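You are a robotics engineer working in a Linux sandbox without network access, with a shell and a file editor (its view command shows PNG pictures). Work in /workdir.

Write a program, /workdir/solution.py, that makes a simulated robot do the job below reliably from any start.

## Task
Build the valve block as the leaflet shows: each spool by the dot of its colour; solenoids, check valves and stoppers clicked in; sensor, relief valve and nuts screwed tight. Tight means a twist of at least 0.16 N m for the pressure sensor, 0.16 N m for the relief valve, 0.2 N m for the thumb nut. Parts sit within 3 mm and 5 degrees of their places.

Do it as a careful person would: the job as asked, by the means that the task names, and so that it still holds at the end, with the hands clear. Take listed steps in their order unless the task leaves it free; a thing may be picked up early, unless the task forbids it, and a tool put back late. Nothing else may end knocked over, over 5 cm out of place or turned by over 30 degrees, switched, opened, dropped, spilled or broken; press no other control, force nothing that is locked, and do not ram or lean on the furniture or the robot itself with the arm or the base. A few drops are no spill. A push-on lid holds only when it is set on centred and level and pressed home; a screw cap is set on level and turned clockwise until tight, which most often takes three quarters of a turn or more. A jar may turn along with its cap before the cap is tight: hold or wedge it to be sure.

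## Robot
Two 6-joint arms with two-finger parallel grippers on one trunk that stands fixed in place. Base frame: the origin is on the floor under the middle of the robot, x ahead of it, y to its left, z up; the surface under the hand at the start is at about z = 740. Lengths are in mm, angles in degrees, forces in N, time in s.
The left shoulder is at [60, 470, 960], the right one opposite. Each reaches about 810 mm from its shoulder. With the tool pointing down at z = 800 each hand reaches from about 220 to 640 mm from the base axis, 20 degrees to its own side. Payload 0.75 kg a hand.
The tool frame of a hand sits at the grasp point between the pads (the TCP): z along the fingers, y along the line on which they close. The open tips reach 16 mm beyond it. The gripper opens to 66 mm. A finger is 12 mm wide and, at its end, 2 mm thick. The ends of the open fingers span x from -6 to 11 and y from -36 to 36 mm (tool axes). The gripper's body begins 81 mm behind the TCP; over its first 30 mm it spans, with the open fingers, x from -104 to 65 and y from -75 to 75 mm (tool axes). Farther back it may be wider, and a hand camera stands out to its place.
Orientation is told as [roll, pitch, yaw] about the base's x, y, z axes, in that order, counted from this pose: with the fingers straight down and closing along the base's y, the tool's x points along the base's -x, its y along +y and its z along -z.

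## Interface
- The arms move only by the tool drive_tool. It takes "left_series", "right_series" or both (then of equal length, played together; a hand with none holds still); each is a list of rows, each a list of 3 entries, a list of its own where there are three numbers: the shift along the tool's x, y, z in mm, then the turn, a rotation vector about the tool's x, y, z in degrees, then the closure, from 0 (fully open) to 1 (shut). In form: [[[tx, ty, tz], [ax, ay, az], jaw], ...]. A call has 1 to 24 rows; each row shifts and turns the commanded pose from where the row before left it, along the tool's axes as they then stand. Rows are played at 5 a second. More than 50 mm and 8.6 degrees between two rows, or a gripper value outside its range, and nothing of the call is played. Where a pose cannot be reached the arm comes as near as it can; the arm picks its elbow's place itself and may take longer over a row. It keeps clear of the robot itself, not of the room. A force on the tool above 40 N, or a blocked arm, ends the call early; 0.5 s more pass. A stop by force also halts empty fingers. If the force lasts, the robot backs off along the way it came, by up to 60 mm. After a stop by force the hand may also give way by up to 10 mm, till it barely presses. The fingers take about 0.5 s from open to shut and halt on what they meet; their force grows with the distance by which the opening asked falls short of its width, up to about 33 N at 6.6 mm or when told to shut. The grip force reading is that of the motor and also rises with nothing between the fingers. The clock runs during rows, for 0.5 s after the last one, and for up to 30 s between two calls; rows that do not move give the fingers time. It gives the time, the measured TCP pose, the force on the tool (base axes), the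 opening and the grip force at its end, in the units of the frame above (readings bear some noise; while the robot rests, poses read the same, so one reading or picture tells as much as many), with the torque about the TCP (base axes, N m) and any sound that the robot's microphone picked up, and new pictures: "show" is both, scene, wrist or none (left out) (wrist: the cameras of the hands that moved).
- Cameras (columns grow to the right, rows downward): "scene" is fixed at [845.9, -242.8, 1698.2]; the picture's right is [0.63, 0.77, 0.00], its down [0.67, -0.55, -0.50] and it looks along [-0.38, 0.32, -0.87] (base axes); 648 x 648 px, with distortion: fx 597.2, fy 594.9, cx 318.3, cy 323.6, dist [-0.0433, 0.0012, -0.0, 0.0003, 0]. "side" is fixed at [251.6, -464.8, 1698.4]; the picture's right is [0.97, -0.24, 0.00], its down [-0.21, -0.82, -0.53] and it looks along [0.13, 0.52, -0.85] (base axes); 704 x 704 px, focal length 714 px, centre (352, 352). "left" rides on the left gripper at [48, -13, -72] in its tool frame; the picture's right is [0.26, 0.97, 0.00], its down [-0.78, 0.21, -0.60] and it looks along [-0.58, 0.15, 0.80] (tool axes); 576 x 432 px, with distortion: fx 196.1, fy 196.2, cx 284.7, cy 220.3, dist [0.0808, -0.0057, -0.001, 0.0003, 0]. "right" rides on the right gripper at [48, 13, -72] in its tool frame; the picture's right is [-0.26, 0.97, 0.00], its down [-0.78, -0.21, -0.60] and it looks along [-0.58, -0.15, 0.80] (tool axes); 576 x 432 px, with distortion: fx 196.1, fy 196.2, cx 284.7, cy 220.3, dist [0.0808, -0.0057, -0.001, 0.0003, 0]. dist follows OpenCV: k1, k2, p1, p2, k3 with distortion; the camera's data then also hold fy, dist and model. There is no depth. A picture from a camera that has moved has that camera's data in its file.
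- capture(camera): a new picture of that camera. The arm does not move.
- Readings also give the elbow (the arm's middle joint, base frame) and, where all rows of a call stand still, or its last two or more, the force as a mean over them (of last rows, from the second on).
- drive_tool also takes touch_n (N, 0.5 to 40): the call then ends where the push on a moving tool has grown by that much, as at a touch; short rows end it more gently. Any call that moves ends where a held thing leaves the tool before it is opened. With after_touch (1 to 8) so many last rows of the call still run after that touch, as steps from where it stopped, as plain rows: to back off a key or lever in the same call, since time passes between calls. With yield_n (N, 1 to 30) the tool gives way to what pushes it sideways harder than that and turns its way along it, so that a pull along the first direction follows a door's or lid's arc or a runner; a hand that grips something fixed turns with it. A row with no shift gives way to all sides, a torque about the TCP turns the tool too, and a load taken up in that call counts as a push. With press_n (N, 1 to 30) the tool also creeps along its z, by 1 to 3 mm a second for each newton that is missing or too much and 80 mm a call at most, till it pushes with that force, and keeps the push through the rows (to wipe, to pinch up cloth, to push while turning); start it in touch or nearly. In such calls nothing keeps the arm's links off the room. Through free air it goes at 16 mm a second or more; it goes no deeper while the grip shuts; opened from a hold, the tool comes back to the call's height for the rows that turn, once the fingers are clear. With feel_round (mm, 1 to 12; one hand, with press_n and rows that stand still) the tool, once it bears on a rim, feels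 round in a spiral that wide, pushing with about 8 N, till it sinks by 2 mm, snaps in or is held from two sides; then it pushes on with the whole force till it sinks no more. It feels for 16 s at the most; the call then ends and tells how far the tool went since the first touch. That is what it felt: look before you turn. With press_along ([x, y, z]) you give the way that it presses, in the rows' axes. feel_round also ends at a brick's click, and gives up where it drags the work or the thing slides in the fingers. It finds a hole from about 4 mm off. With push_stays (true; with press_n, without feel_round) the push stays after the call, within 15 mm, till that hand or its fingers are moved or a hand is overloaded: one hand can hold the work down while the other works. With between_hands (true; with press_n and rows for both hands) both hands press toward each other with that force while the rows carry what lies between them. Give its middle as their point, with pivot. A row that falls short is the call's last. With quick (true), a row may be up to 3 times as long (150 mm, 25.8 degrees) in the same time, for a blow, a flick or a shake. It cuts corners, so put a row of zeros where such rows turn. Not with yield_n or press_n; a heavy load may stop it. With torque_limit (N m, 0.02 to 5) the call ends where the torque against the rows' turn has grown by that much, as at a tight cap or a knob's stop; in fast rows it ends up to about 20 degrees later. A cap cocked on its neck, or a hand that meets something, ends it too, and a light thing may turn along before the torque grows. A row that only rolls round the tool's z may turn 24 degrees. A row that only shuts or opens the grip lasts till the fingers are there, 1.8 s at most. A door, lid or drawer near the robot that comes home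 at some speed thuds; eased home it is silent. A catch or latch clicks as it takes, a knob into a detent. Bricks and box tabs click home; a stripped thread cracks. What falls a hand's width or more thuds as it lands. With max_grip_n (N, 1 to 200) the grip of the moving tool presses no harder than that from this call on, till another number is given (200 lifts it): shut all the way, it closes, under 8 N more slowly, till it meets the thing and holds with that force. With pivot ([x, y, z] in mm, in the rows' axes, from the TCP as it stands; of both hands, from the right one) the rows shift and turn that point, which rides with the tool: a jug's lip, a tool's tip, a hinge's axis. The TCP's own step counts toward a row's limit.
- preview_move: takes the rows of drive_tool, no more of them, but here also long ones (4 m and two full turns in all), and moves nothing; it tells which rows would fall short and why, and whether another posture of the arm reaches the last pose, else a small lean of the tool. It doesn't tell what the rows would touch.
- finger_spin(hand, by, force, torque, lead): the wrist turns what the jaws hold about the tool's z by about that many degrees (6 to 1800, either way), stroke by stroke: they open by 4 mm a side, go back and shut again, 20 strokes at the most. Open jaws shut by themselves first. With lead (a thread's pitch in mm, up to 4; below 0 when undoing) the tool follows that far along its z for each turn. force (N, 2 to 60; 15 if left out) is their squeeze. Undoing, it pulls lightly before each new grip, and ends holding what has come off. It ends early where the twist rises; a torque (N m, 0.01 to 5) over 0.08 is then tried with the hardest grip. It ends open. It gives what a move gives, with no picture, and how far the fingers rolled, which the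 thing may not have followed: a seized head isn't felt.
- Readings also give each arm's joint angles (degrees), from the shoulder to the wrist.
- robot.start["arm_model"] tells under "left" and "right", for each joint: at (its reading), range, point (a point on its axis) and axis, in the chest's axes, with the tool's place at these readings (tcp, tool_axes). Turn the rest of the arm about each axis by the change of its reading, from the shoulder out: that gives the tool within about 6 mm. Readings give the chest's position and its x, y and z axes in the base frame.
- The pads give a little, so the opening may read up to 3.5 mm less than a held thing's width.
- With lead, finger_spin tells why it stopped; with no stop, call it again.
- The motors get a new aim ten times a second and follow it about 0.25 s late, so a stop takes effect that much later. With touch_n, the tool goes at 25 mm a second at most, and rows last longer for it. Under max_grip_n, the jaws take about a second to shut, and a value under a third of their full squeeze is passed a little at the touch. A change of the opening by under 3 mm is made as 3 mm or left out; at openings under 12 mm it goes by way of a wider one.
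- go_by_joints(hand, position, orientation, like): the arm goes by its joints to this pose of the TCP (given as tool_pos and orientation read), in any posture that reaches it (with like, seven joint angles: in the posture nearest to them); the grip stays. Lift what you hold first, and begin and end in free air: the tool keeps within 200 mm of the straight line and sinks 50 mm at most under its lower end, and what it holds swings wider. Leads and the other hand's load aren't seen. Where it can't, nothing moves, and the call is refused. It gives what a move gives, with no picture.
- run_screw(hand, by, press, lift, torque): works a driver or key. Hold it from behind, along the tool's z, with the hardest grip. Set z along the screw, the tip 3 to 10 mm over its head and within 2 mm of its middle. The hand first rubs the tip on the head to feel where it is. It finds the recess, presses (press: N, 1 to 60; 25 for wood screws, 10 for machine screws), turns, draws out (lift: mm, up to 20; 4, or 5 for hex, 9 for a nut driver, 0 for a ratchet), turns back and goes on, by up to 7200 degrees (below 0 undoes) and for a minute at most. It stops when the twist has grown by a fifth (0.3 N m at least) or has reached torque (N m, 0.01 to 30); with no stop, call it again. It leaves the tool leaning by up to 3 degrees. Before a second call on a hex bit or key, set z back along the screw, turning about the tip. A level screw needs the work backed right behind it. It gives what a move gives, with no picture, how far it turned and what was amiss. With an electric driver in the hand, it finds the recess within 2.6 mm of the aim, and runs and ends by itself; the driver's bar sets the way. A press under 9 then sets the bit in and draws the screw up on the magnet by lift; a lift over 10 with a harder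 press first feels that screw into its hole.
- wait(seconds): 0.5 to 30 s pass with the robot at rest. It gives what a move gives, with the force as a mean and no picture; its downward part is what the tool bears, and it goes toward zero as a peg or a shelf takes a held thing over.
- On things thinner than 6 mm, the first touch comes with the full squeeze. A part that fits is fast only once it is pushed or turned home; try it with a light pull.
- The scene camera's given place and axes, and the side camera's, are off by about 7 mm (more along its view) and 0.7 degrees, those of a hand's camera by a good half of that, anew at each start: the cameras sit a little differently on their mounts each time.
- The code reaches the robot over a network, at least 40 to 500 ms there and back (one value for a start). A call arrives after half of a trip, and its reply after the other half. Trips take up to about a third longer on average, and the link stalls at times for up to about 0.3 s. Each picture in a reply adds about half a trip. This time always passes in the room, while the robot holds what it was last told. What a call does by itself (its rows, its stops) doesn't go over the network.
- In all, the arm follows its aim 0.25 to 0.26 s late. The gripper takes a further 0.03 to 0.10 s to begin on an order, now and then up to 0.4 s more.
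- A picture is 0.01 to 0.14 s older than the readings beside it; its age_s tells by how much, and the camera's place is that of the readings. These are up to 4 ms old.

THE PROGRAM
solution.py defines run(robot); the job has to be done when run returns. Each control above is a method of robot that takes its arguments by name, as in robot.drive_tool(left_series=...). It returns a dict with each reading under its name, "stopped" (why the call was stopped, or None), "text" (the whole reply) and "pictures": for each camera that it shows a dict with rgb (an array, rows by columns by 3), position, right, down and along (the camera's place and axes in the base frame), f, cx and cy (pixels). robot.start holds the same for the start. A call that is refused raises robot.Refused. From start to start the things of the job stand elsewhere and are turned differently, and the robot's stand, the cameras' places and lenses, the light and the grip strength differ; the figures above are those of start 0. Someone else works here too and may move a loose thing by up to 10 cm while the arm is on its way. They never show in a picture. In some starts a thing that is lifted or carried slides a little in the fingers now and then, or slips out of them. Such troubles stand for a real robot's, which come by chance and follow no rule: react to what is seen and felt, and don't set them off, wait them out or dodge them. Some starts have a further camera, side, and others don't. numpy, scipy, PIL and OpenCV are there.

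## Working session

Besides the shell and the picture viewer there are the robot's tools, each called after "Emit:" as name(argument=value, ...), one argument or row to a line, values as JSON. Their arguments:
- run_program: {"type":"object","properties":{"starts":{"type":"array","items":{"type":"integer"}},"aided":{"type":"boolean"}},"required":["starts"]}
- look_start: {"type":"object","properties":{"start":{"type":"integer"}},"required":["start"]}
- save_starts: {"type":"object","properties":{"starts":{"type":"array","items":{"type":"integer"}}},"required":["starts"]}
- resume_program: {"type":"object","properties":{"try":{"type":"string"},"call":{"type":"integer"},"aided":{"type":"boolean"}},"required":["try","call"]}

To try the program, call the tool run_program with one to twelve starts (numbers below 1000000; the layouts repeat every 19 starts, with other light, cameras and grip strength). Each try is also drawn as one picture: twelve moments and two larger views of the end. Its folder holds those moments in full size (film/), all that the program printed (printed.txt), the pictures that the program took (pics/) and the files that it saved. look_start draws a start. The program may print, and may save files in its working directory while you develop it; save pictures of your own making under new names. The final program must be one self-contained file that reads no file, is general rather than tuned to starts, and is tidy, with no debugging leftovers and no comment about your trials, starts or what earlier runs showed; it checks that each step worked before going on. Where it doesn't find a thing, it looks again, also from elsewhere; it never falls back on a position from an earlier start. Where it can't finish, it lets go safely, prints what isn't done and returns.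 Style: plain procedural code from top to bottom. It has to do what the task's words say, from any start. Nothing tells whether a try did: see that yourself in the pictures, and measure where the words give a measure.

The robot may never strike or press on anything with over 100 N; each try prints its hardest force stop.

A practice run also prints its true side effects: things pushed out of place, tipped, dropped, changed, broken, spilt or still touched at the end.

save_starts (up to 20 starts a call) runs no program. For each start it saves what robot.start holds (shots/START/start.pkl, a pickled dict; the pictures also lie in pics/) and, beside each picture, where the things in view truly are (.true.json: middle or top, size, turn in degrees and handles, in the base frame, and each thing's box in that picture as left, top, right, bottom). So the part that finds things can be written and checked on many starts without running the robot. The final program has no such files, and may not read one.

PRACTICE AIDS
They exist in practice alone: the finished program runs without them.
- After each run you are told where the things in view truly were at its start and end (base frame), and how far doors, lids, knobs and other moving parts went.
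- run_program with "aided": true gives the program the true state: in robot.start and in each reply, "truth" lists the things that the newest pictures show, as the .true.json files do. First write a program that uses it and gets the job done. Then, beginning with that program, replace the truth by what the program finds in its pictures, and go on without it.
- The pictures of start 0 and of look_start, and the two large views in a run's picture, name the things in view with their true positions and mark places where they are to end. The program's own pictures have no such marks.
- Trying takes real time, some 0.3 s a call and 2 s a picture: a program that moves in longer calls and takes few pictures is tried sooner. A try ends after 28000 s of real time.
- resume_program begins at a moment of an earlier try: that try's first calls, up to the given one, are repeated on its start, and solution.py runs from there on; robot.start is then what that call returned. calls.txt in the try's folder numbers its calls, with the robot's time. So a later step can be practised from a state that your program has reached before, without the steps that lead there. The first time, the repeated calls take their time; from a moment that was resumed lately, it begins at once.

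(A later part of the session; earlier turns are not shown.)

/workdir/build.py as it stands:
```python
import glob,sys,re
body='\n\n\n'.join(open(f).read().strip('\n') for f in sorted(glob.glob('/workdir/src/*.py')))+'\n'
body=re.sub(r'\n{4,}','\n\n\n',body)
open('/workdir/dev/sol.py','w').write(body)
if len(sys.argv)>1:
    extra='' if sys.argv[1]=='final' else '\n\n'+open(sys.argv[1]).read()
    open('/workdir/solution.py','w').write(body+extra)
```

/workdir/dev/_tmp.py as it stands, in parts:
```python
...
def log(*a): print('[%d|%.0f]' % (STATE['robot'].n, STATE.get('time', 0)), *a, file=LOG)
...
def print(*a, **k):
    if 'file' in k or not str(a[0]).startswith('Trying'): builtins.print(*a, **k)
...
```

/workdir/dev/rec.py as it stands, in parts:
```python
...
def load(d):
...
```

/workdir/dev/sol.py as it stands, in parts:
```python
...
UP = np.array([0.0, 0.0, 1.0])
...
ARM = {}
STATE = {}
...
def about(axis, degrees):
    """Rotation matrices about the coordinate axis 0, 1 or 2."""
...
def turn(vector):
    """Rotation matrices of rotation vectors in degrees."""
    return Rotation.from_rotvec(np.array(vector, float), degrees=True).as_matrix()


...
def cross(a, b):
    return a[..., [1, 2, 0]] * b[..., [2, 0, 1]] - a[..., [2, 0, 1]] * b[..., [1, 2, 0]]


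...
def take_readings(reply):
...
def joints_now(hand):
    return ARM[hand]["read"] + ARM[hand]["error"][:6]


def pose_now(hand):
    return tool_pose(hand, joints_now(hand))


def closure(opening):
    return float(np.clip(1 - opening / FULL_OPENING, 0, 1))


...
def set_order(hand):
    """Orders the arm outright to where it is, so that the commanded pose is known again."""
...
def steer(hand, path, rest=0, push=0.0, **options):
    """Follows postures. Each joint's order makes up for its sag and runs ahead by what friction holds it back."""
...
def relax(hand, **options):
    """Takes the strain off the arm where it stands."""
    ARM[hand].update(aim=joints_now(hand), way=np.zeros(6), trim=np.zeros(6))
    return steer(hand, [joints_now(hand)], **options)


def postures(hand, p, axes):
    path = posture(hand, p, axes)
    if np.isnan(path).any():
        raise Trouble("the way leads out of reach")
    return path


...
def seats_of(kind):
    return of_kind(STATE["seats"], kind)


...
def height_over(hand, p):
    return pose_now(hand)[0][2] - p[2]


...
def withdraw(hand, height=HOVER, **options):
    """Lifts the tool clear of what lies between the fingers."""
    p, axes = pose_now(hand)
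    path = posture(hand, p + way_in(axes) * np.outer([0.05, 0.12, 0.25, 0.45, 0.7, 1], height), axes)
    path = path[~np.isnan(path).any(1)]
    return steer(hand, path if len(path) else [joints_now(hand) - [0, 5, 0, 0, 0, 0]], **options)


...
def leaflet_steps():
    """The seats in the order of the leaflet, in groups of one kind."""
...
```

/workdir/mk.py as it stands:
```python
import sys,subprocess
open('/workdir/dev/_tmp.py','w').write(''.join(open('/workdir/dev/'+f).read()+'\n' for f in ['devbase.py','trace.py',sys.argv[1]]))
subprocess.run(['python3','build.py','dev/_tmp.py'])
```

View /workdir/v/a.png

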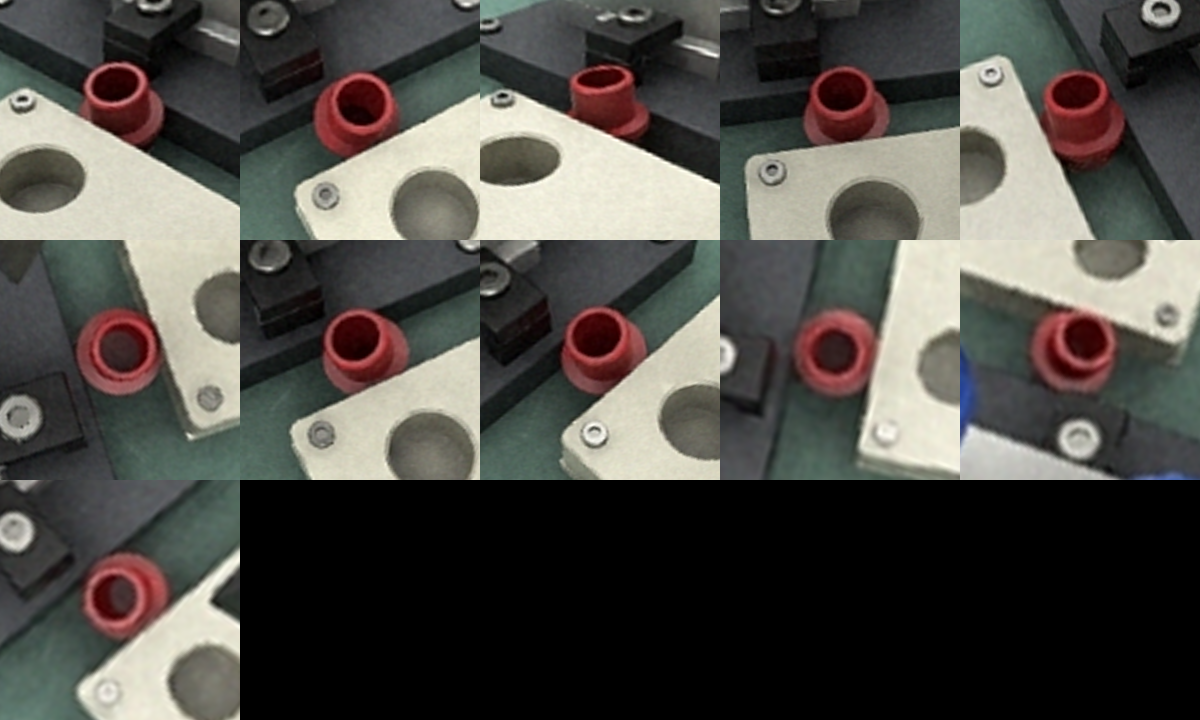

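```bash
cd /workdir && cat dev/e0.py; echo ----; cat dev/e31.py; echo ----; cat dev/devbase.py; echo ----; head -60 dev/trace.py; sed -n '616,624p' runs/034_start224/calls.txt
```

```text
----
def flip(kind, place):
    global seat_costs, on_its_head
    part = min(of_kind(STATE['loose'], kind), key=lambda q: np.linalg.norm(q['p'] - place))
    if np.linalg.norm(place - 1) < 5 or min(np.linalg.norm((q['p'] - place)[:2]) for q in STATE['loose']) < 45:
        place = free_places(kind, obstacles(), place)[0]
    end = {'kind': kind, 'p': place * [1, 1, 0] + UP * (TABLE_Z + half_length(kind)), 'axis': -UP}
    keep = seat_costs, on_its_head
    seat_costs = lambda seat, maps: tuple(a[0] for a in grasp_costs(kind, seat['p'][None], seat['axis'], grasps(kind)['depth'] > 0, maps))
    on_its_head = lambda part: True
    for _ in range(6):
        try:
            clear_hands()
            move = plan_move(part, [end], 2); log('FLIP', short(move))
            if not np.isfinite(move['cost']): break
            if look_before(move):
                take_up(move); put_down(move['hand'], move['end'], move['end line']); part = STATE['loose'][-1]
                if move['to seat']: break
            elif not is_loose(part): break
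        except Trouble: break
    seat_costs, on_its_head = keep
    log('FLIPPED')
_fe = fetch_early
def fetch_early(steps):
    _fe(steps)
    flip('nut', on_fixture('block', [95, -68, 0]))
    flip('stopper', on_fixture('block', [-130, -130, 0]))
    flip('check valve', on_fixture('block', [-130, 130, 0]))
----
import sys, time, pickle, traceback
sys.path.insert(0, '/workdir/dev')
from rec import Rec
np.set_printoptions(precision=2, suppress=True, linewidth=170)
LOG = open('log.txt', 'w', buffering=1)
def log(*a): print('[%d|%.0f]' % (STATE['robot'].n, STATE.get('time', 0)), *a, file=LOG)
def watchdog(wall=4500):
    import threading, os, faulthandler
    def watch():
        t0, n, cpu = time.time(), -1, 0
        while True:
            time.sleep(2)
            m = getattr(STATE.get('robot'), 'n', 0)
            if m != n: n, cpu = m, time.process_time()
            if time.process_time() - cpu > 100 or time.time() - t0 > wall:
                print('WATCHDOG', file=LOG); faulthandler.dump_traceback(LOG); os._exit(1)
    threading.Thread(target=watch, daemon=True).start()
run_src = globals().get('run')
def run(robot):
    watchdog()
    try:
        if 'experiment' in globals(): begin(Rec(robot)); experiment()
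        else: real_run(Rec(robot))
    except Exception: traceback.print_exc(); traceback.print_exc(file=LOG)
    print('cpu %.0f' % time.process_time(), file=LOG)
----
# dev only: logs the handling steps
import os, resource
NAMES = {'shift solenoid': 'solenoid', 'oil strainer': 'strainer', 'port stopper': 'stopper', 'thumb nut': 'nut', 'pressure sensor': 'sensor', 'retaining strap': 'strap'}
def tru(r):
    B = STATE['fixture'].get('block')
    if B is None or not r.get('truth'): return
    B0 = np.array([round((B[0] - 45) / 50) * 50 + 45, round(B[1] / 50) * 50, 797.])
    STATE['truth'] = [(NAMES.get(t['name'], t['name']), on_fixture('block', np.array(t['centre']) - B0), t['tilt'], t['yaw']) for t in r['truth']]
    return True
def vs_truth(kind, p):
    c = [t for t in STATE.get('truth', []) if t[0] == kind and np.linalg.norm(t[1] - p) < 40]
    if not c: return 'nt'
    t = min(c, key=lambda t: np.linalg.norm(t[1] - p)); return 'e %s t%d y%d' % (f1(t[1] - p), t[2], t[3])
def f1(a): return ','.join('%.1f' % x for x in a)
def f0(a): return ','.join('%.0f' % x for x in a)
DEPTH = [0]
def short(a):
    if isinstance(a, dict):
        if 'hand' in a and 'grasp' in a:
            g = grasp(a['part']['kind'], a['grasp']); return '<%s %s %s b%.0f%s%s cost %.0f/%.0f -> %s %s>' % (a['hand'], g['kind'], f0(a['part']['p']), np.degrees(np.arctan2(g['axis'][0], -g['axis'][2])), 'E' if g['axis'][1] else '' if g['usual'] else '*', a['slip'] if a['slip'].any() else '', 0, a['cost'], 'push' if 'shift' in a else 'seat' if a['to seat'] else 'table', f0(a['shift'] if 'shift' in a else a['end']['p']))
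        if 'kind' in a: return '<%s %s t%.0f y%.0f%s%s>' % (a['kind'], f0(a['p']), angle_between(a['axis'], UP), np.degrees(np.arctan2(a['axis'][1], a['axis'][0])), ' sh%.2f' % a['share'] if 'share' in a else '', ' sn%.2f' % a['seen'] if 'seen' in a else '')
        if 'cost' in a: return 'NO MOVE'
        return ''
    if isinstance(a, np.ndarray): return f1(a) if a.size < 7 else ''
    if isinstance(a, (float, np.floating)): return '%.1f' % a
    if isinstance(a, (list, tuple)): return '[%s]' % ' '.join(map(short, a)) if len(a) < 3 and a and short(a[0]) else '[%d]' % len(a)
    return str(a)
def slim(parts): return [{n: p[n] for n in ('kind', 'p', 'axis', 'share', 'sure', 'done') if n in p} for p in parts]
def traced(name):
    f = globals()[name]
    def g(*a, **k):
        log(' ' * DEPTH[0] + name, *[s for s in map(short, a) if s]); DEPTH[0] += 1; STATE['robot'].note = dict(STATE['robot'].note, **{name: 1}); t = time.process_time()
        try: r = f(*a, **k)
        except Trouble as e:
            if not getattr(e, 'logged', 0): log(' ' * DEPTH[0] + 'TROUBLE', e); e.logged = 1
            raise
        finally: DEPTH[0] -= 1; CPU[name] = CPU.get(name, 0) + time.process_time() - t
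        if short(r) and r is not None: log(' ' * DEPTH[0] + ' =', name, short(r), vs_truth(r['kind'], r['p']) if isinstance(r, dict) and 'kind' in r else '')
        if name in ('survey', 'search'):
            for p in STATE['loose']: log('   loose', short(p))
        if name == 'survey': pickle.dump((ARM, {k: v for k, v in STATE.items() if k != 'robot' and not isinstance(k, tuple) and k not in ('colour table', 'looks')}), open('cal.pkl', 'wb')); log('rss', resource.getrusage(0).ru_maxrss // 1024, STATE['dots'], STATE['fixture'], STATE['leaflet'])
        return r
    globals()[name] = g
CPU = {}
_call = call
def call(control, **k):
    hand = k.get('hand') or ('left' if 'left_series' in k else 'right' if 'right_series' in k else None)
    if hand and k.get('show', 'none') != 'none': STATE['robot'].note = dict(STATE['robot'].note, held=ARM[hand]['held'] and {n: v for n, v in ARM[hand]['held'].items() if n != 'origin'}, loose=slim(STATE['loose']), fitted=slim(STATE['fitted']))
    r = _call(control, **k); fresh = tru(r)
    if hand:
        a = ARM[hand]; P, A = pose_now(hand); p, x = tool_pose(hand, a['aim']); B = STATE['fixture'].get('block', np.zeros(4)); h = a['held']
        log(' ' * DEPTH[0] + '.', hand[0], len(k.get(hand + '_series', [])), f1(P - B[:3]), 'm', f1(P - p), 'F', f0(a['force']), 'T%.2f' % a['torque'][2], 'w%.1f' % a['width'], str(r['stopped'])[:90] if r['stopped'] else '', 'SHORT' if 'short by' in r['text'] else '', r.get('heard') or '', 'PIC' if r.get('pictures') else '',
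            vs_truth(h['kind'], P + A @ h['p']) if fresh and h else vs_truth(STATE['fitted'][-1]['kind'], STATE['fitted'][-1]['p']) if fresh and STATE['fitted'] and np.linalg.norm(STATE['fitted'][-1]['p'] - P) < 90 else '')
    return r
_rated = rated
def rated(part, views):
    r = _rated(part, views)
    if 'seat' in part: log(' ' * DEPTH[0] + 'SEATED', short(r))
    return r
_measure = measure
616 1634.6 s drive_tool
617 1637.8 s drive_tool
618 1639.7 s drive_tool
619 1640.8 s drive_tool
620 1642.5 s drive_tool
621 1644.6 s drive_tool
622 1645.8 s go_by_joints
623 1647.0 s drive_tool
624 1648.5 s drive_tool
```

```bash
cd /workdir && cat dev/e30.py | head -40; grep -l 'cal.pkl' dev/e*.py; cat dev/rec.py; sed -n 1,58p src/15_world.py; grep -n 'def begin' -A32 src/*.py
```

```text
def experiment():
    survey(); STATE['seats']=sum(leaflet_steps(),[]); random=np.random.default_rng(1); _set=set_opening; mode=[0]
    def closing(hand,opening,rows=2,**o):
        if opening>0: return _set(hand,opening,rows,**o)
        if mode[0]==1: _set(hand,0,5,max_grip_n=7); return _set(hand,0,3,max_grip_n=200,show='wrist')
        if mode[0]==2: _set(hand,17,3); return _set(hand,0,3,show='wrist')
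        if mode[0]==3: return _set(hand,0,5,max_grip_n=18,show='wrist')
        return _set(hand,0,3,max_grip_n=200,show='wrist')
    globals()['set_opening']=closing
    for k in range(17):
        try:
            catch_up(); mode[0]=k%4
            part=min(of_kind(STATE['loose'],'stopper'),key=lambda p:abs(p['axis'][2])+np.linalg.norm(p['p'][:2]-[380,-330])/1000); part['failed']=0
            inspect(part)
            if not is_loose(part): continue
            T=grasps('stopper'); beta=np.degrees(np.arctan2(T['axis'][:,0],-T['axis'][:,2]))
            c,lines,slips=pick_costs(part,obstacles(part),1); c=c+100*(np.abs(np.abs(beta)-52)>9)
            h,i=np.unravel_index(c.argmin(),c.shape); hand=list(SIDE)[h]
            move={'part':part,'hand':hand,'grasp':i,'slip':np.zeros(2),'line':lines[h,i],'cost':c[h,i],'to seat':False,'end':part}
            held,p,axes=grasp_pose(move); view_from(hand,postures(hand,p+way_in(axes)*HOVER,axes),obstacles())
            log('MODE',mode[0]); take_up(move); H=ARM[hand]['held']; play(hand,[],1,show='wrist')
            P,A=pose_now(hand); t=min([t for t in STATE['truth'] if t[0]=='stopper'],key=lambda t:np.linalg.norm(t[1]-P))
            print('mode',mode[0],'b%.0f'%beta[i],'tilt %.0f'%angle_between(part['axis'],UP),t[2],'w%.1f'%ARM[hand]['width'],f1(A.T@(t[1]-P)-H['p']))
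            H['p']=A.T@(t[1]-P)*[1,0,1]
            poses,costs=stations('stopper',obstacles(),np.array([350,-380.]),np.arange(len(beta))==i)
            costs=costs[:,h,i]+random.random(len(poses))+np.array([100*q['axis'][2]+np.linalg.norm(q['p'][:2]-[380,-380])/100 for q in poses])
            end=poses[costs.argmin()]; line=grasp_costs('stopper',end['p'][None],end['axis'],np.arange(len(beta))==i,obstacles())[1][0,h,i]
            put_down(hand,end,line)
        except Trouble as e: print('trouble',e)
dev/e2.py
dev/e3.py
"""Development recorder: keeps each call and reply (pictures as png) in the try's folder."""
import pickle, os, time, cv2, numpy as np
class Rec:
    def __init__(s,robot):
        s.r=robot; s.Refused=robot.Refused; s.start=robot.start; s.n=0; s.note={}
        os.makedirs('my',exist_ok=True); s.f=open('log.pkl','wb'); s.put('start',{},robot.start,0)
    def put(s,name,kw,rep,dt):
        d=dict(rep); pics={}
        for c,p in (rep.get('pictures') or {}).items():
            fn=f'my/{s.n:04d}_{c}.png'; cv2.imwrite(fn,np.ascontiguousarray(p['rgb'][:,:,::-1]),[cv2.IMWRITE_PNG_COMPRESSION,1])
            pics[c]={k:v for k,v in p.items() if k!='rgb'}; pics[c]['file']=fn
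        d['pictures']=pics
        pickle.dump(dict(n=s.n,name=name,kw=kw,rep=d,dt=dt,note=s.note),s.f); s.f.flush(); s.note={}
    def __getattr__(s,name):
        def call(**kw):
            t=time.time(); rep=getattr(s.r,name)(**kw); s.n+=1; s.put(name,kw,rep,time.time()-t); return rep
        return call
def load(d):
    out=[]
    with open(d+'/log.pkl','rb') as f:
        while True:
            try: out.append(pickle.load(f))
            except EOFError: break
    for e in out:
        for p in e['rep']['pictures'].values(): p['file']=d+'/'+p['file']
    return out
def rgb(p): return cv2.imread(p['file'])[:,:,::-1].copy()
# ---------------------------------------------------------------- what is in the way

CELL = 2.0
CORNER = np.array([60.0, -1000.0])
CELLS = (460, 1000)
MARGINS = (0.0, 1.5, 3.0, 5.0, 8.0, 12.0, 18.0)


def on_fixture(name, points):
    """Base-frame places of points given from the middle of a fixture's top face."""
    pose = STATE["fixture"][name]
    return pose[:3] + np.asarray(points, float) @ about(2, pose[3]).T


def ring(count):
    a = np.arange(count) * 2 * np.pi / count
    return np.stack([np.cos(a), np.sin(a), 0 * a], 1)


def fixed_boxes():
    """The fixtures as boxes on the table: pose of the top face's middle, half sizes, colour."""
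    block = STATE["fixture"]["block"]
    boxes = [(np.array([block[0], block[1], TABLE_Z + PLATE_TOP, block[3]]), PLATE_HALF, "black")]
    boxes += [(pose, FIXTURES[name]["half"], "steel" if name == "block" else "tray") for name, pose in STATE["fixture"].items()]
    for y in STUD_Y:
        for height, radius in ((STUD_SHOULDER, 6.5), (STUD_HEIGHT, 3.7)):
            boxes.append((np.append(on_fixture("block", [BORE_X, y, height]), block[3]), (radius, radius), "steel"))
    for side in (1, -1):
        for y, height, half, colour in CLAMP:
            boxes.append((np.append(on_fixture("block", [0, side * y, height]), block[3]), half, colour))
    if "rest" in STATE:
        rest = STATE["rest"]
        boxes.append((rest + [0, 0, -9, 0], (21.0, 66.0), "tray"))
        for y in (43, -43):
            boxes.append((rest + np.append(about(2, rest[3]) @ [0, y, 0], 0), (21.0, 5.0), "tray"))
    return boxes


def within_reach(places):
    return np.min([np.linalg.norm(places[..., :2] - shoulder[:2], axis=-1) for shoulder in STATE["shoulder"].values()], 0) < FARTHEST


def patch(centre, reach):
    """The cells of the height map round a place, as slices, with their middles."""
    low = np.clip(((centre[:2] - reach - CORNER) / CELL).astype(int), 0, CELLS)
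    high = np.clip(((centre[:2] + reach - CORNER) / CELL).astype(int) + 2, 0, CELLS)
    cells = np.stack(np.meshgrid(np.arange(low[0], high[0]), np.arange(low[1], high[1]), indexing="ij"), -1)
    return (slice(low[0], high[0]), slice(low[1], high[1])), CORNER + cells * CELL


def height_map():
    heights = np.full(CELLS, TABLE_Z, np.float32)
    for pose, half, _ in fixed_boxes():
        cells, xy = patch(pose, np.hypot(*half))
        inside = (np.abs((xy - pose[:2]) @ about(2, pose[3])[:2, :2]) <= half).all(-1)
        heights[cells] = np.maximum(heights[cells], np.where(inside, pose[2], 0))
    heights[:, np.abs(CORNER[1] + np.arange(CELLS[1]) * CELL - STATE["fixture"]["block"][1]) > BENCH_HIGH[1] + 30] = TABLE_Z + 200
    heights[:int((STAND_FRONT - CORNER[0]) / CELL)] = STAND_TOP
src/30_fixtures.py:238:def begin(robot):
src/30_fixtures.py-239-    start = robot.start
src/30_fixtures.py-240-    STATE.clear()
src/30_fixtures.py-241-    STATE.update({"robot": robot, "fixture": {}, "sightings": [], "gain": {}, "lens": {}, "loose": [], "fitted": [], "click": -1.0,
src/30_fixtures.py-242-                  "counts": dict(COUNTS), "last seen": {}, "looks": [], "failed": {}, "searches": 0,
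src/30_fixtures.py-243-                  "random": np.random.default_rng(0),
src/30_fixtures.py-244-                  "camera error": {camera: np.zeros(6) for camera in start["pictures"] if camera not in SIDE},
src/30_fixtures.py-245-                  "shoulder": {hand: np.array([0.0, 0.0, start["chest position"][2]]) + start["arm_model"][hand]["point"][1]
src/30_fixtures.py-246-                               for hand in SIDE}})
src/30_fixtures.py-247-    for hand in SIDE:
src/30_fixtures.py-248-        ARM[hand] = {"error": np.zeros(12), "jaw": 0.0, "held": None, "calibrated": False, "friction": FRICTION.copy(),
src/30_fixtures.py-249-                     "trim": np.zeros(6), "barred": []}
src/30_fixtures.py-250-    take_readings(start)
src/30_fixtures.py-251-    for arm in ARM.values():
src/30_fixtures.py-252-        arm.update(order=arm["read"].copy(), aim=arm["read"].copy(), way=np.zeros(6))
src/30_fixtures.py-253-
src/30_fixtures.py-254-
```

```bash
cd /workdir && cat >> dev/devbase.py <<'EOF'
def restore(d, n):
    """state of an earlier try at a call"""
    from rec import load
    robot = STATE['robot']; A, S = pickle.load(open('/workdir/runs/%s/cal.pkl' % d, 'rb')); STATE.update(S); ARM.update(A)
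    notes = [e['note'] for e in load('/workdir/runs/' + d) if e['n'] <= n and 'loose' in e['note']][-1]
    STATE['seats'] = sum(leaflet_steps(), []); STATE['looks'] = []; STATE['loose'] = notes['loose']; STATE['fitted'] = []
    for f in notes['fitted']:
        STATE['fitted'].append({**f, 'seat': min(seats_of(f['kind']), key=lambda s: np.linalg.norm(s['p'] - f['p'])), 'turned': 0.0, 'attempts': 0})
    take_readings(robot.start)
    for h, a in ARM.items(): a.update(held=None, jaw=closure(a['width']), trim=np.zeros(6), order=a['read'].copy(), aim=joints_now(h), way=np.zeros(6))
EOF
cat > dev/e32.py <<'EOF'
def experiment():
    restore('034_start224', 620); hand = 'right'; ARM[hand]['jaw'] = 1.0
    set_order(hand); p, axes = pose_now(hand)
    ARM[hand]['held'] = {'kind': 'stopper', 'p': np.array([3.5, 0, 18.5])}
    for pull in (4, 8, 12, 16, 20, 24):
        if height_over(hand, p) < 6:
            steer(hand, postures(hand, p + np.outer([1, 2, 3], UP), axes), push=-pull * np.array([0.6, 0.8, 1]), show='wrist')
    withdraw(hand, 30, show='wrist')
    print(open('log.txt').read())
EOF
python3 mk.py e32.py
```

```text
(no output)
```

Emit:
resume_program(
  try="034_start224",
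  call=620,
  aided=true,
)

```text
start 224: the program ran to its end; ended at 1657 s after 8 calls; force stops 0; side effects: vb plug1 is still touched; picture: runs/035_start224/film.png
truly, at the start (base frame, mm): red spool middle [273.0, 271.0, 764.0], turned -98.0 degrees; blue spool middle [389.0, 370.0, 764.0], turned -138.0 degrees; red spool middle [366.0, 119.0, 764.0], turned 28.0 degrees; blue spool middle [423.0, 292.0, 764.0], turned 131.0 degrees; oil strainer middle [366.0, -181.0, 763.0], turned -94.0 degrees; retaining strap middle [320.0, 0.0, 758.0], turned -90.0 degrees; shift solenoid middle [635.0, 182.0, 754.0], turned 26.0 degrees; shift solenoid middle [537.0, 423.0, 754.0], turned 53.0 degrees; shift solenoid middle [290.0, 161.0, 754.0], turned -136.0 degrees; shift solenoid middle [621.0, 371.0, 754.0], turned -37.0 degrees; check valve middle [608.0, -36.0, 748.0], turned -128.0 degrees; port stopper middle [260.0, -235.0, 751.0], turned 145.0 degrees; thumb nut middle [603.0, -97.0, 753.0], turned 94.0 degrees; check valve middle [458.0, -278.0, 759.0], turned -90.0 degrees; port stopper middle [455.0, -150.0, 752.0], turned 147.0 degrees; thumb nut middle [331.0, -223.0, 753.0], turned -27.0 degrees
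truly, at the end (base frame, mm): red spool middle [467.0, 66.0, 784.0], turned -143.0 degrees; blue spool middle [467.0, -66.0, 784.0], turned -9.0 degrees; red spool middle [467.0, -22.0, 784.0], turned 0.0 degrees; blue spool middle [467.0, 22.0, 784.0], turned 106.0 degrees; oil strainer middle [417.0, 90.0, 784.0], turned 64.0 degrees; retaining strap middle [467.0, 0.0, 840.0], turned -90.0 degrees; shift solenoid middle [467.0, -22.0, 820.0], turned 101.0 degrees; shift solenoid middle [467.0, 66.0, 820.0], turned 81.0 degrees; shift solenoid middle [467.0, 22.0, 820.0], turned -176.0 degrees; shift solenoid middle [467.0, -66.0, 820.0], turned 95.0 degrees; check valve middle [417.0, 54.0, 793.0], turned 140.0 degrees; port stopper middle [417.0, -18.0, 798.0], turned -103.0 degrees; thumb nut middle [467.0, 96.0, 857.0], turned 53.0 degrees; check valve middle [417.0, -54.0, 794.0], turned 15.0 degrees; port stopper middle [457.0, -150.0, 754.0], turned 146.0 degrees; thumb nut middle [467.0, -96.0, 857.0], turned -64.0 degrees
[1|1644] . r 0 12.1,-151.5,-25.8 m 0.3,0.1,0.1 F 0,1,-2 T0.00 w13.6     
[2|1645] . r 3 11.8,-151.2,-25.8 m -0.4,0.2,-3.1 F 4,4,-11 T0.07 w13.6    PIC e -0.2,-4.1,-1.1 t5 y146
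[3|1647] . r 3 11.8,-151.2,-25.7 m -0.4,0.2,-3.0 F 5,6,-15 T0.01 w13.6    PIC e -0.2,-4.1,-1.2 t3 y146
[4|1649] . r 3 11.8,-150.8,-25.1 m -0.4,0.6,-2.4 F 4,4,-16 T0.02 w13.4    PIC e -0.2,-4.5,-1.8 t2 y146
[5|1651] . r 3 12.1,-150.6,-24.6 m -0.1,0.8,-2.0 F 3,3,-21 T-0.04 w13.4    PIC e -0.5,-4.7,-2.3 t1 y146
[6|1652] . r 3 11.9,-150.6,-24.3 m -0.4,0.8,-1.6 F 3,3,-23 T0.02 w13.4    PIC e -0.2,-4.7,-1.6 t2 y146
[7|1654] . r 3 12.2,-150.3,-23.9 m -0.0,1.1,-1.2 F 4,3,-24 T-0.01 w13.4    PIC e -0.5,-5.0,-2.0 t3 y146
[8|1657] . r 7 11.2,-150.4,-22.1 m -0.9,-0.1,-28.2 F 17,14,-24 T0.03 w13.7    PIC e 0.7,-4.5,-2.7 t5 y146
```

```bash
cd /workdir && cat > dev/e32.py <<'EOF'
def experiment():
    restore('034_start224', 620); hand = 'right'; ARM[hand]['jaw'] = 1.0
    set_order(hand); p, axes = pose_now(hand); log(axes)
    ARM[hand]['held'] = held = {'kind': 'stopper', 'p': np.array([3.5, 0, 18.5])}
    withdraw(hand, 45, show='wrist'); relax(hand)
    p, axes = pose_now(hand); middle = p + axes @ held['p']
    for k, degrees in ((0, 16), (0, -16), (1, 16), (1, -16)):
        if height_over(hand, p) < 8:
            turned = axes @ about(k, np.array([0.3, 0.6, 1.0]) * degrees)
            steer(hand, postures(hand, middle + UP * 2 - turned @ held['p'], turned), push=-14, show='wrist')
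    withdraw(hand, 30, show='wrist')
    print(open('log.txt').read())
EOF
python3 mk.py e32.py
```

```text
(no output)
```

Emit:
resume_program(
  try="034_start224",
  call=620,
  aided=true,
)

```text
start 224: the program ran to its end; ended at 1653 s after 6 calls; force stops 0; side effects: none; picture: runs/036_start224/film.png
truly, at the start (base frame, mm): red spool middle [273.0, 271.0, 764.0], turned -98.0 degrees; blue spool middle [389.0, 370.0, 764.0], turned -138.0 degrees; red spool middle [366.0, 119.0, 764.0], turned 28.0 degrees; blue spool middle [423.0, 292.0, 764.0], turned 131.0 degrees; oil strainer middle [366.0, -181.0, 763.0], turned -94.0 degrees; retaining strap middle [320.0, 0.0, 758.0], turned -90.0 degrees; shift solenoid middle [635.0, 182.0, 754.0], turned 26.0 degrees; shift solenoid middle [537.0, 423.0, 754.0], turned 53.0 degrees; shift solenoid middle [290.0, 161.0, 754.0], turned -136.0 degrees; shift solenoid middle [621.0, 371.0, 754.0], turned -37.0 degrees; check valve middle [608.0, -36.0, 748.0], turned -128.0 degrees; port stopper middle [260.0, -235.0, 751.0], turned 145.0 degrees; thumb nut middle [603.0, -97.0, 753.0], turned 94.0 degrees; check valve middle [458.0, -278.0, 759.0], turned -90.0 degrees; port stopper middle [455.0, -150.0, 752.0], turned 147.0 degrees; thumb nut middle [331.0, -223.0, 753.0], turned -27.0 degrees
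truly, at the end (base frame, mm): retaining strap middle [467.0, 0.0, 840.0], turned -90.0 degrees; shift solenoid middle [467.0, -22.0, 820.0], turned 101.0 degrees; shift solenoid middle [467.0, 66.0, 820.0], turned 81.0 degrees; shift solenoid middle [467.0, 22.0, 820.0], turned -176.0 degrees; shift solenoid middle [467.0, -66.0, 820.0], turned 95.0 degrees; check valve middle [417.0, 54.0, 793.0], turned 140.0 degrees; port stopper middle [417.0, -18.0, 798.0], turned -103.0 degrees; thumb nut middle [467.0, 96.0, 857.0], turned 53.0 degrees; check valve middle [417.0, -54.0, 794.0], turned 15.0 degrees; port stopper middle [457.0, -150.0, 752.0], turned 145.0 degrees; thumb nut middle [467.0, -96.0, 857.0], turned -64.0 degrees; pressure sensor middle [417.0, 90.0, 815.0], turned -143.0 degrees; relief valve middle [417.0, -90.0, 803.0], turned 140.0 degrees; leaflet middle [768.0, -91.0, 873.0], turned -92.0 degrees
[1|1644] . r 0 12.1,-151.5,-25.8 m 0.3,0.1,0.1 F 0,1,-2 T0.00 w13.6     
[1|1644] [[ 0.   -1.   -0.  ]
 [-0.89 -0.    0.46]
 [-0.46 -0.   -0.89]]
[2|1646] . r 6 11.1,-153.4,-22.9 m -1.0,-1.9,-42.1 F 23,18,-23 T-0.02 w13.6    PIC e 1.0,-1.5,-4.0 t6 y145
[3|1647] . r 2 16.6,-152.4,-4.7 m 5.5,1.0,18.2 F 0,0,1 T0.01 w0.0 stopped in row 2 (right hand): the held thing left the tool; the commanded pose is now the    e -4.9,-2.8,-22.2 t13 y145
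[4|1648] . r 0 15.5,-152.1,-5.1 m 4.4,1.3,17.7 F -1,-1,0 T0.01 w0.0     e -3.7,-3.1,-21.8 t13 y145
[5|1650] . r 3 21.2,-142.0,21.5 m 10.8,9.8,25.2 F 2,1,-1 T0.05 w0.0    PIC nt
[6|1652] . r 6 13.8,-140.2,50.3 m 1.0,0.6,0.0 F 3,2,-1 T0.00 w0.0    PIC nt
```

```bash
cd /workdir && cat > dev/e32.py <<'EOF'
def experiment():
    restore('034_start224', 620); hand = 'right'; ARM[hand]['jaw'] = 1.0
    set_order(hand); p, axes = pose_now(hand)
    ARM[hand]['held'] = held = {'kind': 'stopper', 'p': np.array([3.5, 0, 18.5])}
    withdraw(hand, 10, show='wrist')
    middle = p + axes @ held['p']
    for way in ([0, 1, 0], [1, 0, 0], [0, -1, 0], [-1, 0, 0], [0, 1, 0], [1, 0, 0], [0, -1, 0], [-1, 0, 0]):
        if height_over(hand, p) < 5:
            share = np.array([0.3, 0.6, 1.0])[:, None]
            turned = turn(share * cross(UP, np.array(way, float)) * 16) @ axes
            steer(hand, postures(hand, middle + UP * 2 + share * way * 3 - turned @ held['p'], turned), push=-7, show='wrist')
    withdraw(hand, 30, show='wrist')
    print(open('log.txt').read())
EOF
python3 mk.py e32.py
```

```text
(no output)
```

Emit:
resume_program(
  try="034_start224",
  call=620,
  aided=true,
)

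```text
start 224: the program ran to its end; ended at 1667 s after 12 calls; force stops 0; side effects: none; picture: runs/037_start224/film.png
truly, at the start (base frame, mm): red spool middle [273.0, 271.0, 764.0], turned -98.0 degrees; blue spool middle [389.0, 370.0, 764.0], turned -138.0 degrees; red spool middle [366.0, 119.0, 764.0], turned 28.0 degrees; blue spool middle [423.0, 292.0, 764.0], turned 131.0 degrees; oil strainer middle [366.0, -181.0, 763.0], turned -94.0 degrees; retaining strap middle [320.0, 0.0, 758.0], turned -90.0 degrees; shift solenoid middle [635.0, 182.0, 754.0], turned 26.0 degrees; shift solenoid middle [537.0, 423.0, 754.0], turned 53.0 degrees; shift solenoid middle [290.0, 161.0, 754.0], turned -136.0 degrees; shift solenoid middle [621.0, 371.0, 754.0], turned -37.0 degrees; check valve middle [608.0, -36.0, 748.0], turned -128.0 degrees; port stopper middle [260.0, -235.0, 751.0], turned 145.0 degrees; thumb nut middle [603.0, -97.0, 753.0], turned 94.0 degrees; check valve middle [458.0, -278.0, 759.0], turned -90.0 degrees; port stopper middle [455.0, -150.0, 752.0], turned 147.0 degrees; thumb nut middle [331.0, -223.0, 753.0], turned -27.0 degrees
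truly, at the end (base frame, mm): retaining strap middle [467.0, 0.0, 840.0], turned -90.0 degrees; shift solenoid middle [467.0, -22.0, 820.0], turned 101.0 degrees; shift solenoid middle [467.0, 66.0, 820.0], turned 81.0 degrees; shift solenoid middle [467.0, 22.0, 820.0], turned -176.0 degrees; shift solenoid middle [467.0, -66.0, 820.0], turned 95.0 degrees; check valve middle [417.0, 54.0, 793.0], turned 140.0 degrees; port stopper middle [417.0, -18.0, 798.0], turned -103.0 degrees; thumb nut middle [467.0, 96.0, 857.0], turned 53.0 degrees; check valve middle [417.0, -54.0, 794.0], turned 15.0 degrees; port stopper middle [457.0, -150.0, 753.0], turned 145.0 degrees; thumb nut middle [467.0, -96.0, 857.0], turned -64.0 degrees; pressure sensor middle [417.0, 90.0, 815.0], turned -143.0 degrees; relief valve middle [417.0, -90.0, 803.0], turned 140.0 degrees; leaflet middle [768.0, -91.0, 873.0], turned -92.0 degrees
[1|1644] . r 0 12.1,-151.3,-25.7 m 0.3,0.2,0.2 F 0,1,-2 T0.02 w13.6     
[2|1646] . r 6 11.7,-151.1,-25.7 m -0.6,0.1,-10.2 F 10,9,-15 T0.14 w13.6    PIC e -0.1,-4.2,-1.2 t4 y146
[3|1648] . r 3 12.4,-147.5,-24.8 m 0.3,-4.4,-1.9 F -2,-3,-11 T0.00 w13.6    PIC e -0.6,-2.7,-1.3 t2 y146
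[4|1650] . r 5 18.4,-150.9,-24.0 m -1.7,0.5,0.4 F -3,-1,-10 T0.08 w13.6    PIC e -0.9,-4.3,-3.5 t13 y145
[5|1652] . r 5 12.6,-154.5,-23.2 m 0.5,4.6,2.7 F 3,4,-10 T0.00 w13.6    PIC e -1.1,-5.6,-5.9 t1 y146
[6|1654] . r 5 6.1,-150.2,-22.9 m 2.0,1.2,1.5 F 5,3,-9 T0.08 w13.6    PIC e 0.5,-5.2,-3.7 t14 y146
[7|1656] . r 5 12.1,-146.4,-21.4 m -0.1,-3.2,1.6 F -5,-5,-5 T-0.05 w13.6    PIC e -0.3,-3.8,-3.8 t4 y146
[8|1658] . r 5 19.0,-150.4,-21.4 m -1.1,1.0,3.0 F -4,-2,-4 T0.01 w13.6    PIC e -1.5,-4.9,-5.2 t13 y145
[9|1660] . r 5 12.8,-154.5,-21.2 m 0.7,4.6,4.7 F 1,3,-5 T0.05 w13.6    PIC e -0.2,-5.7,-6.9 t3 y146
[10|1663] . r 5 5.7,-150.0,-21.5 m 1.6,1.3,2.9 F 2,1,-6 T0.14 w13.6    PIC e 0.9,-5.4,-5.2 t14 y146
[11|1666] . r 6 -3.5,-149.1,7.5 m -0.8,1.0,0.2 F 0,2,1 T0.04 w0.0 stopped in row 6 (right hand): the held thing left the tool; the commanded pose is now the   PIC e 10.1,-6.4,-34.2 t20 y145
[12|1667] . r 0 -4.2,-149.7,6.9 m -1.4,0.4,-0.4 F -0,0,0 T-0.02 w0.0     e 10.8,-5.8,-33.6 t20 y145
```

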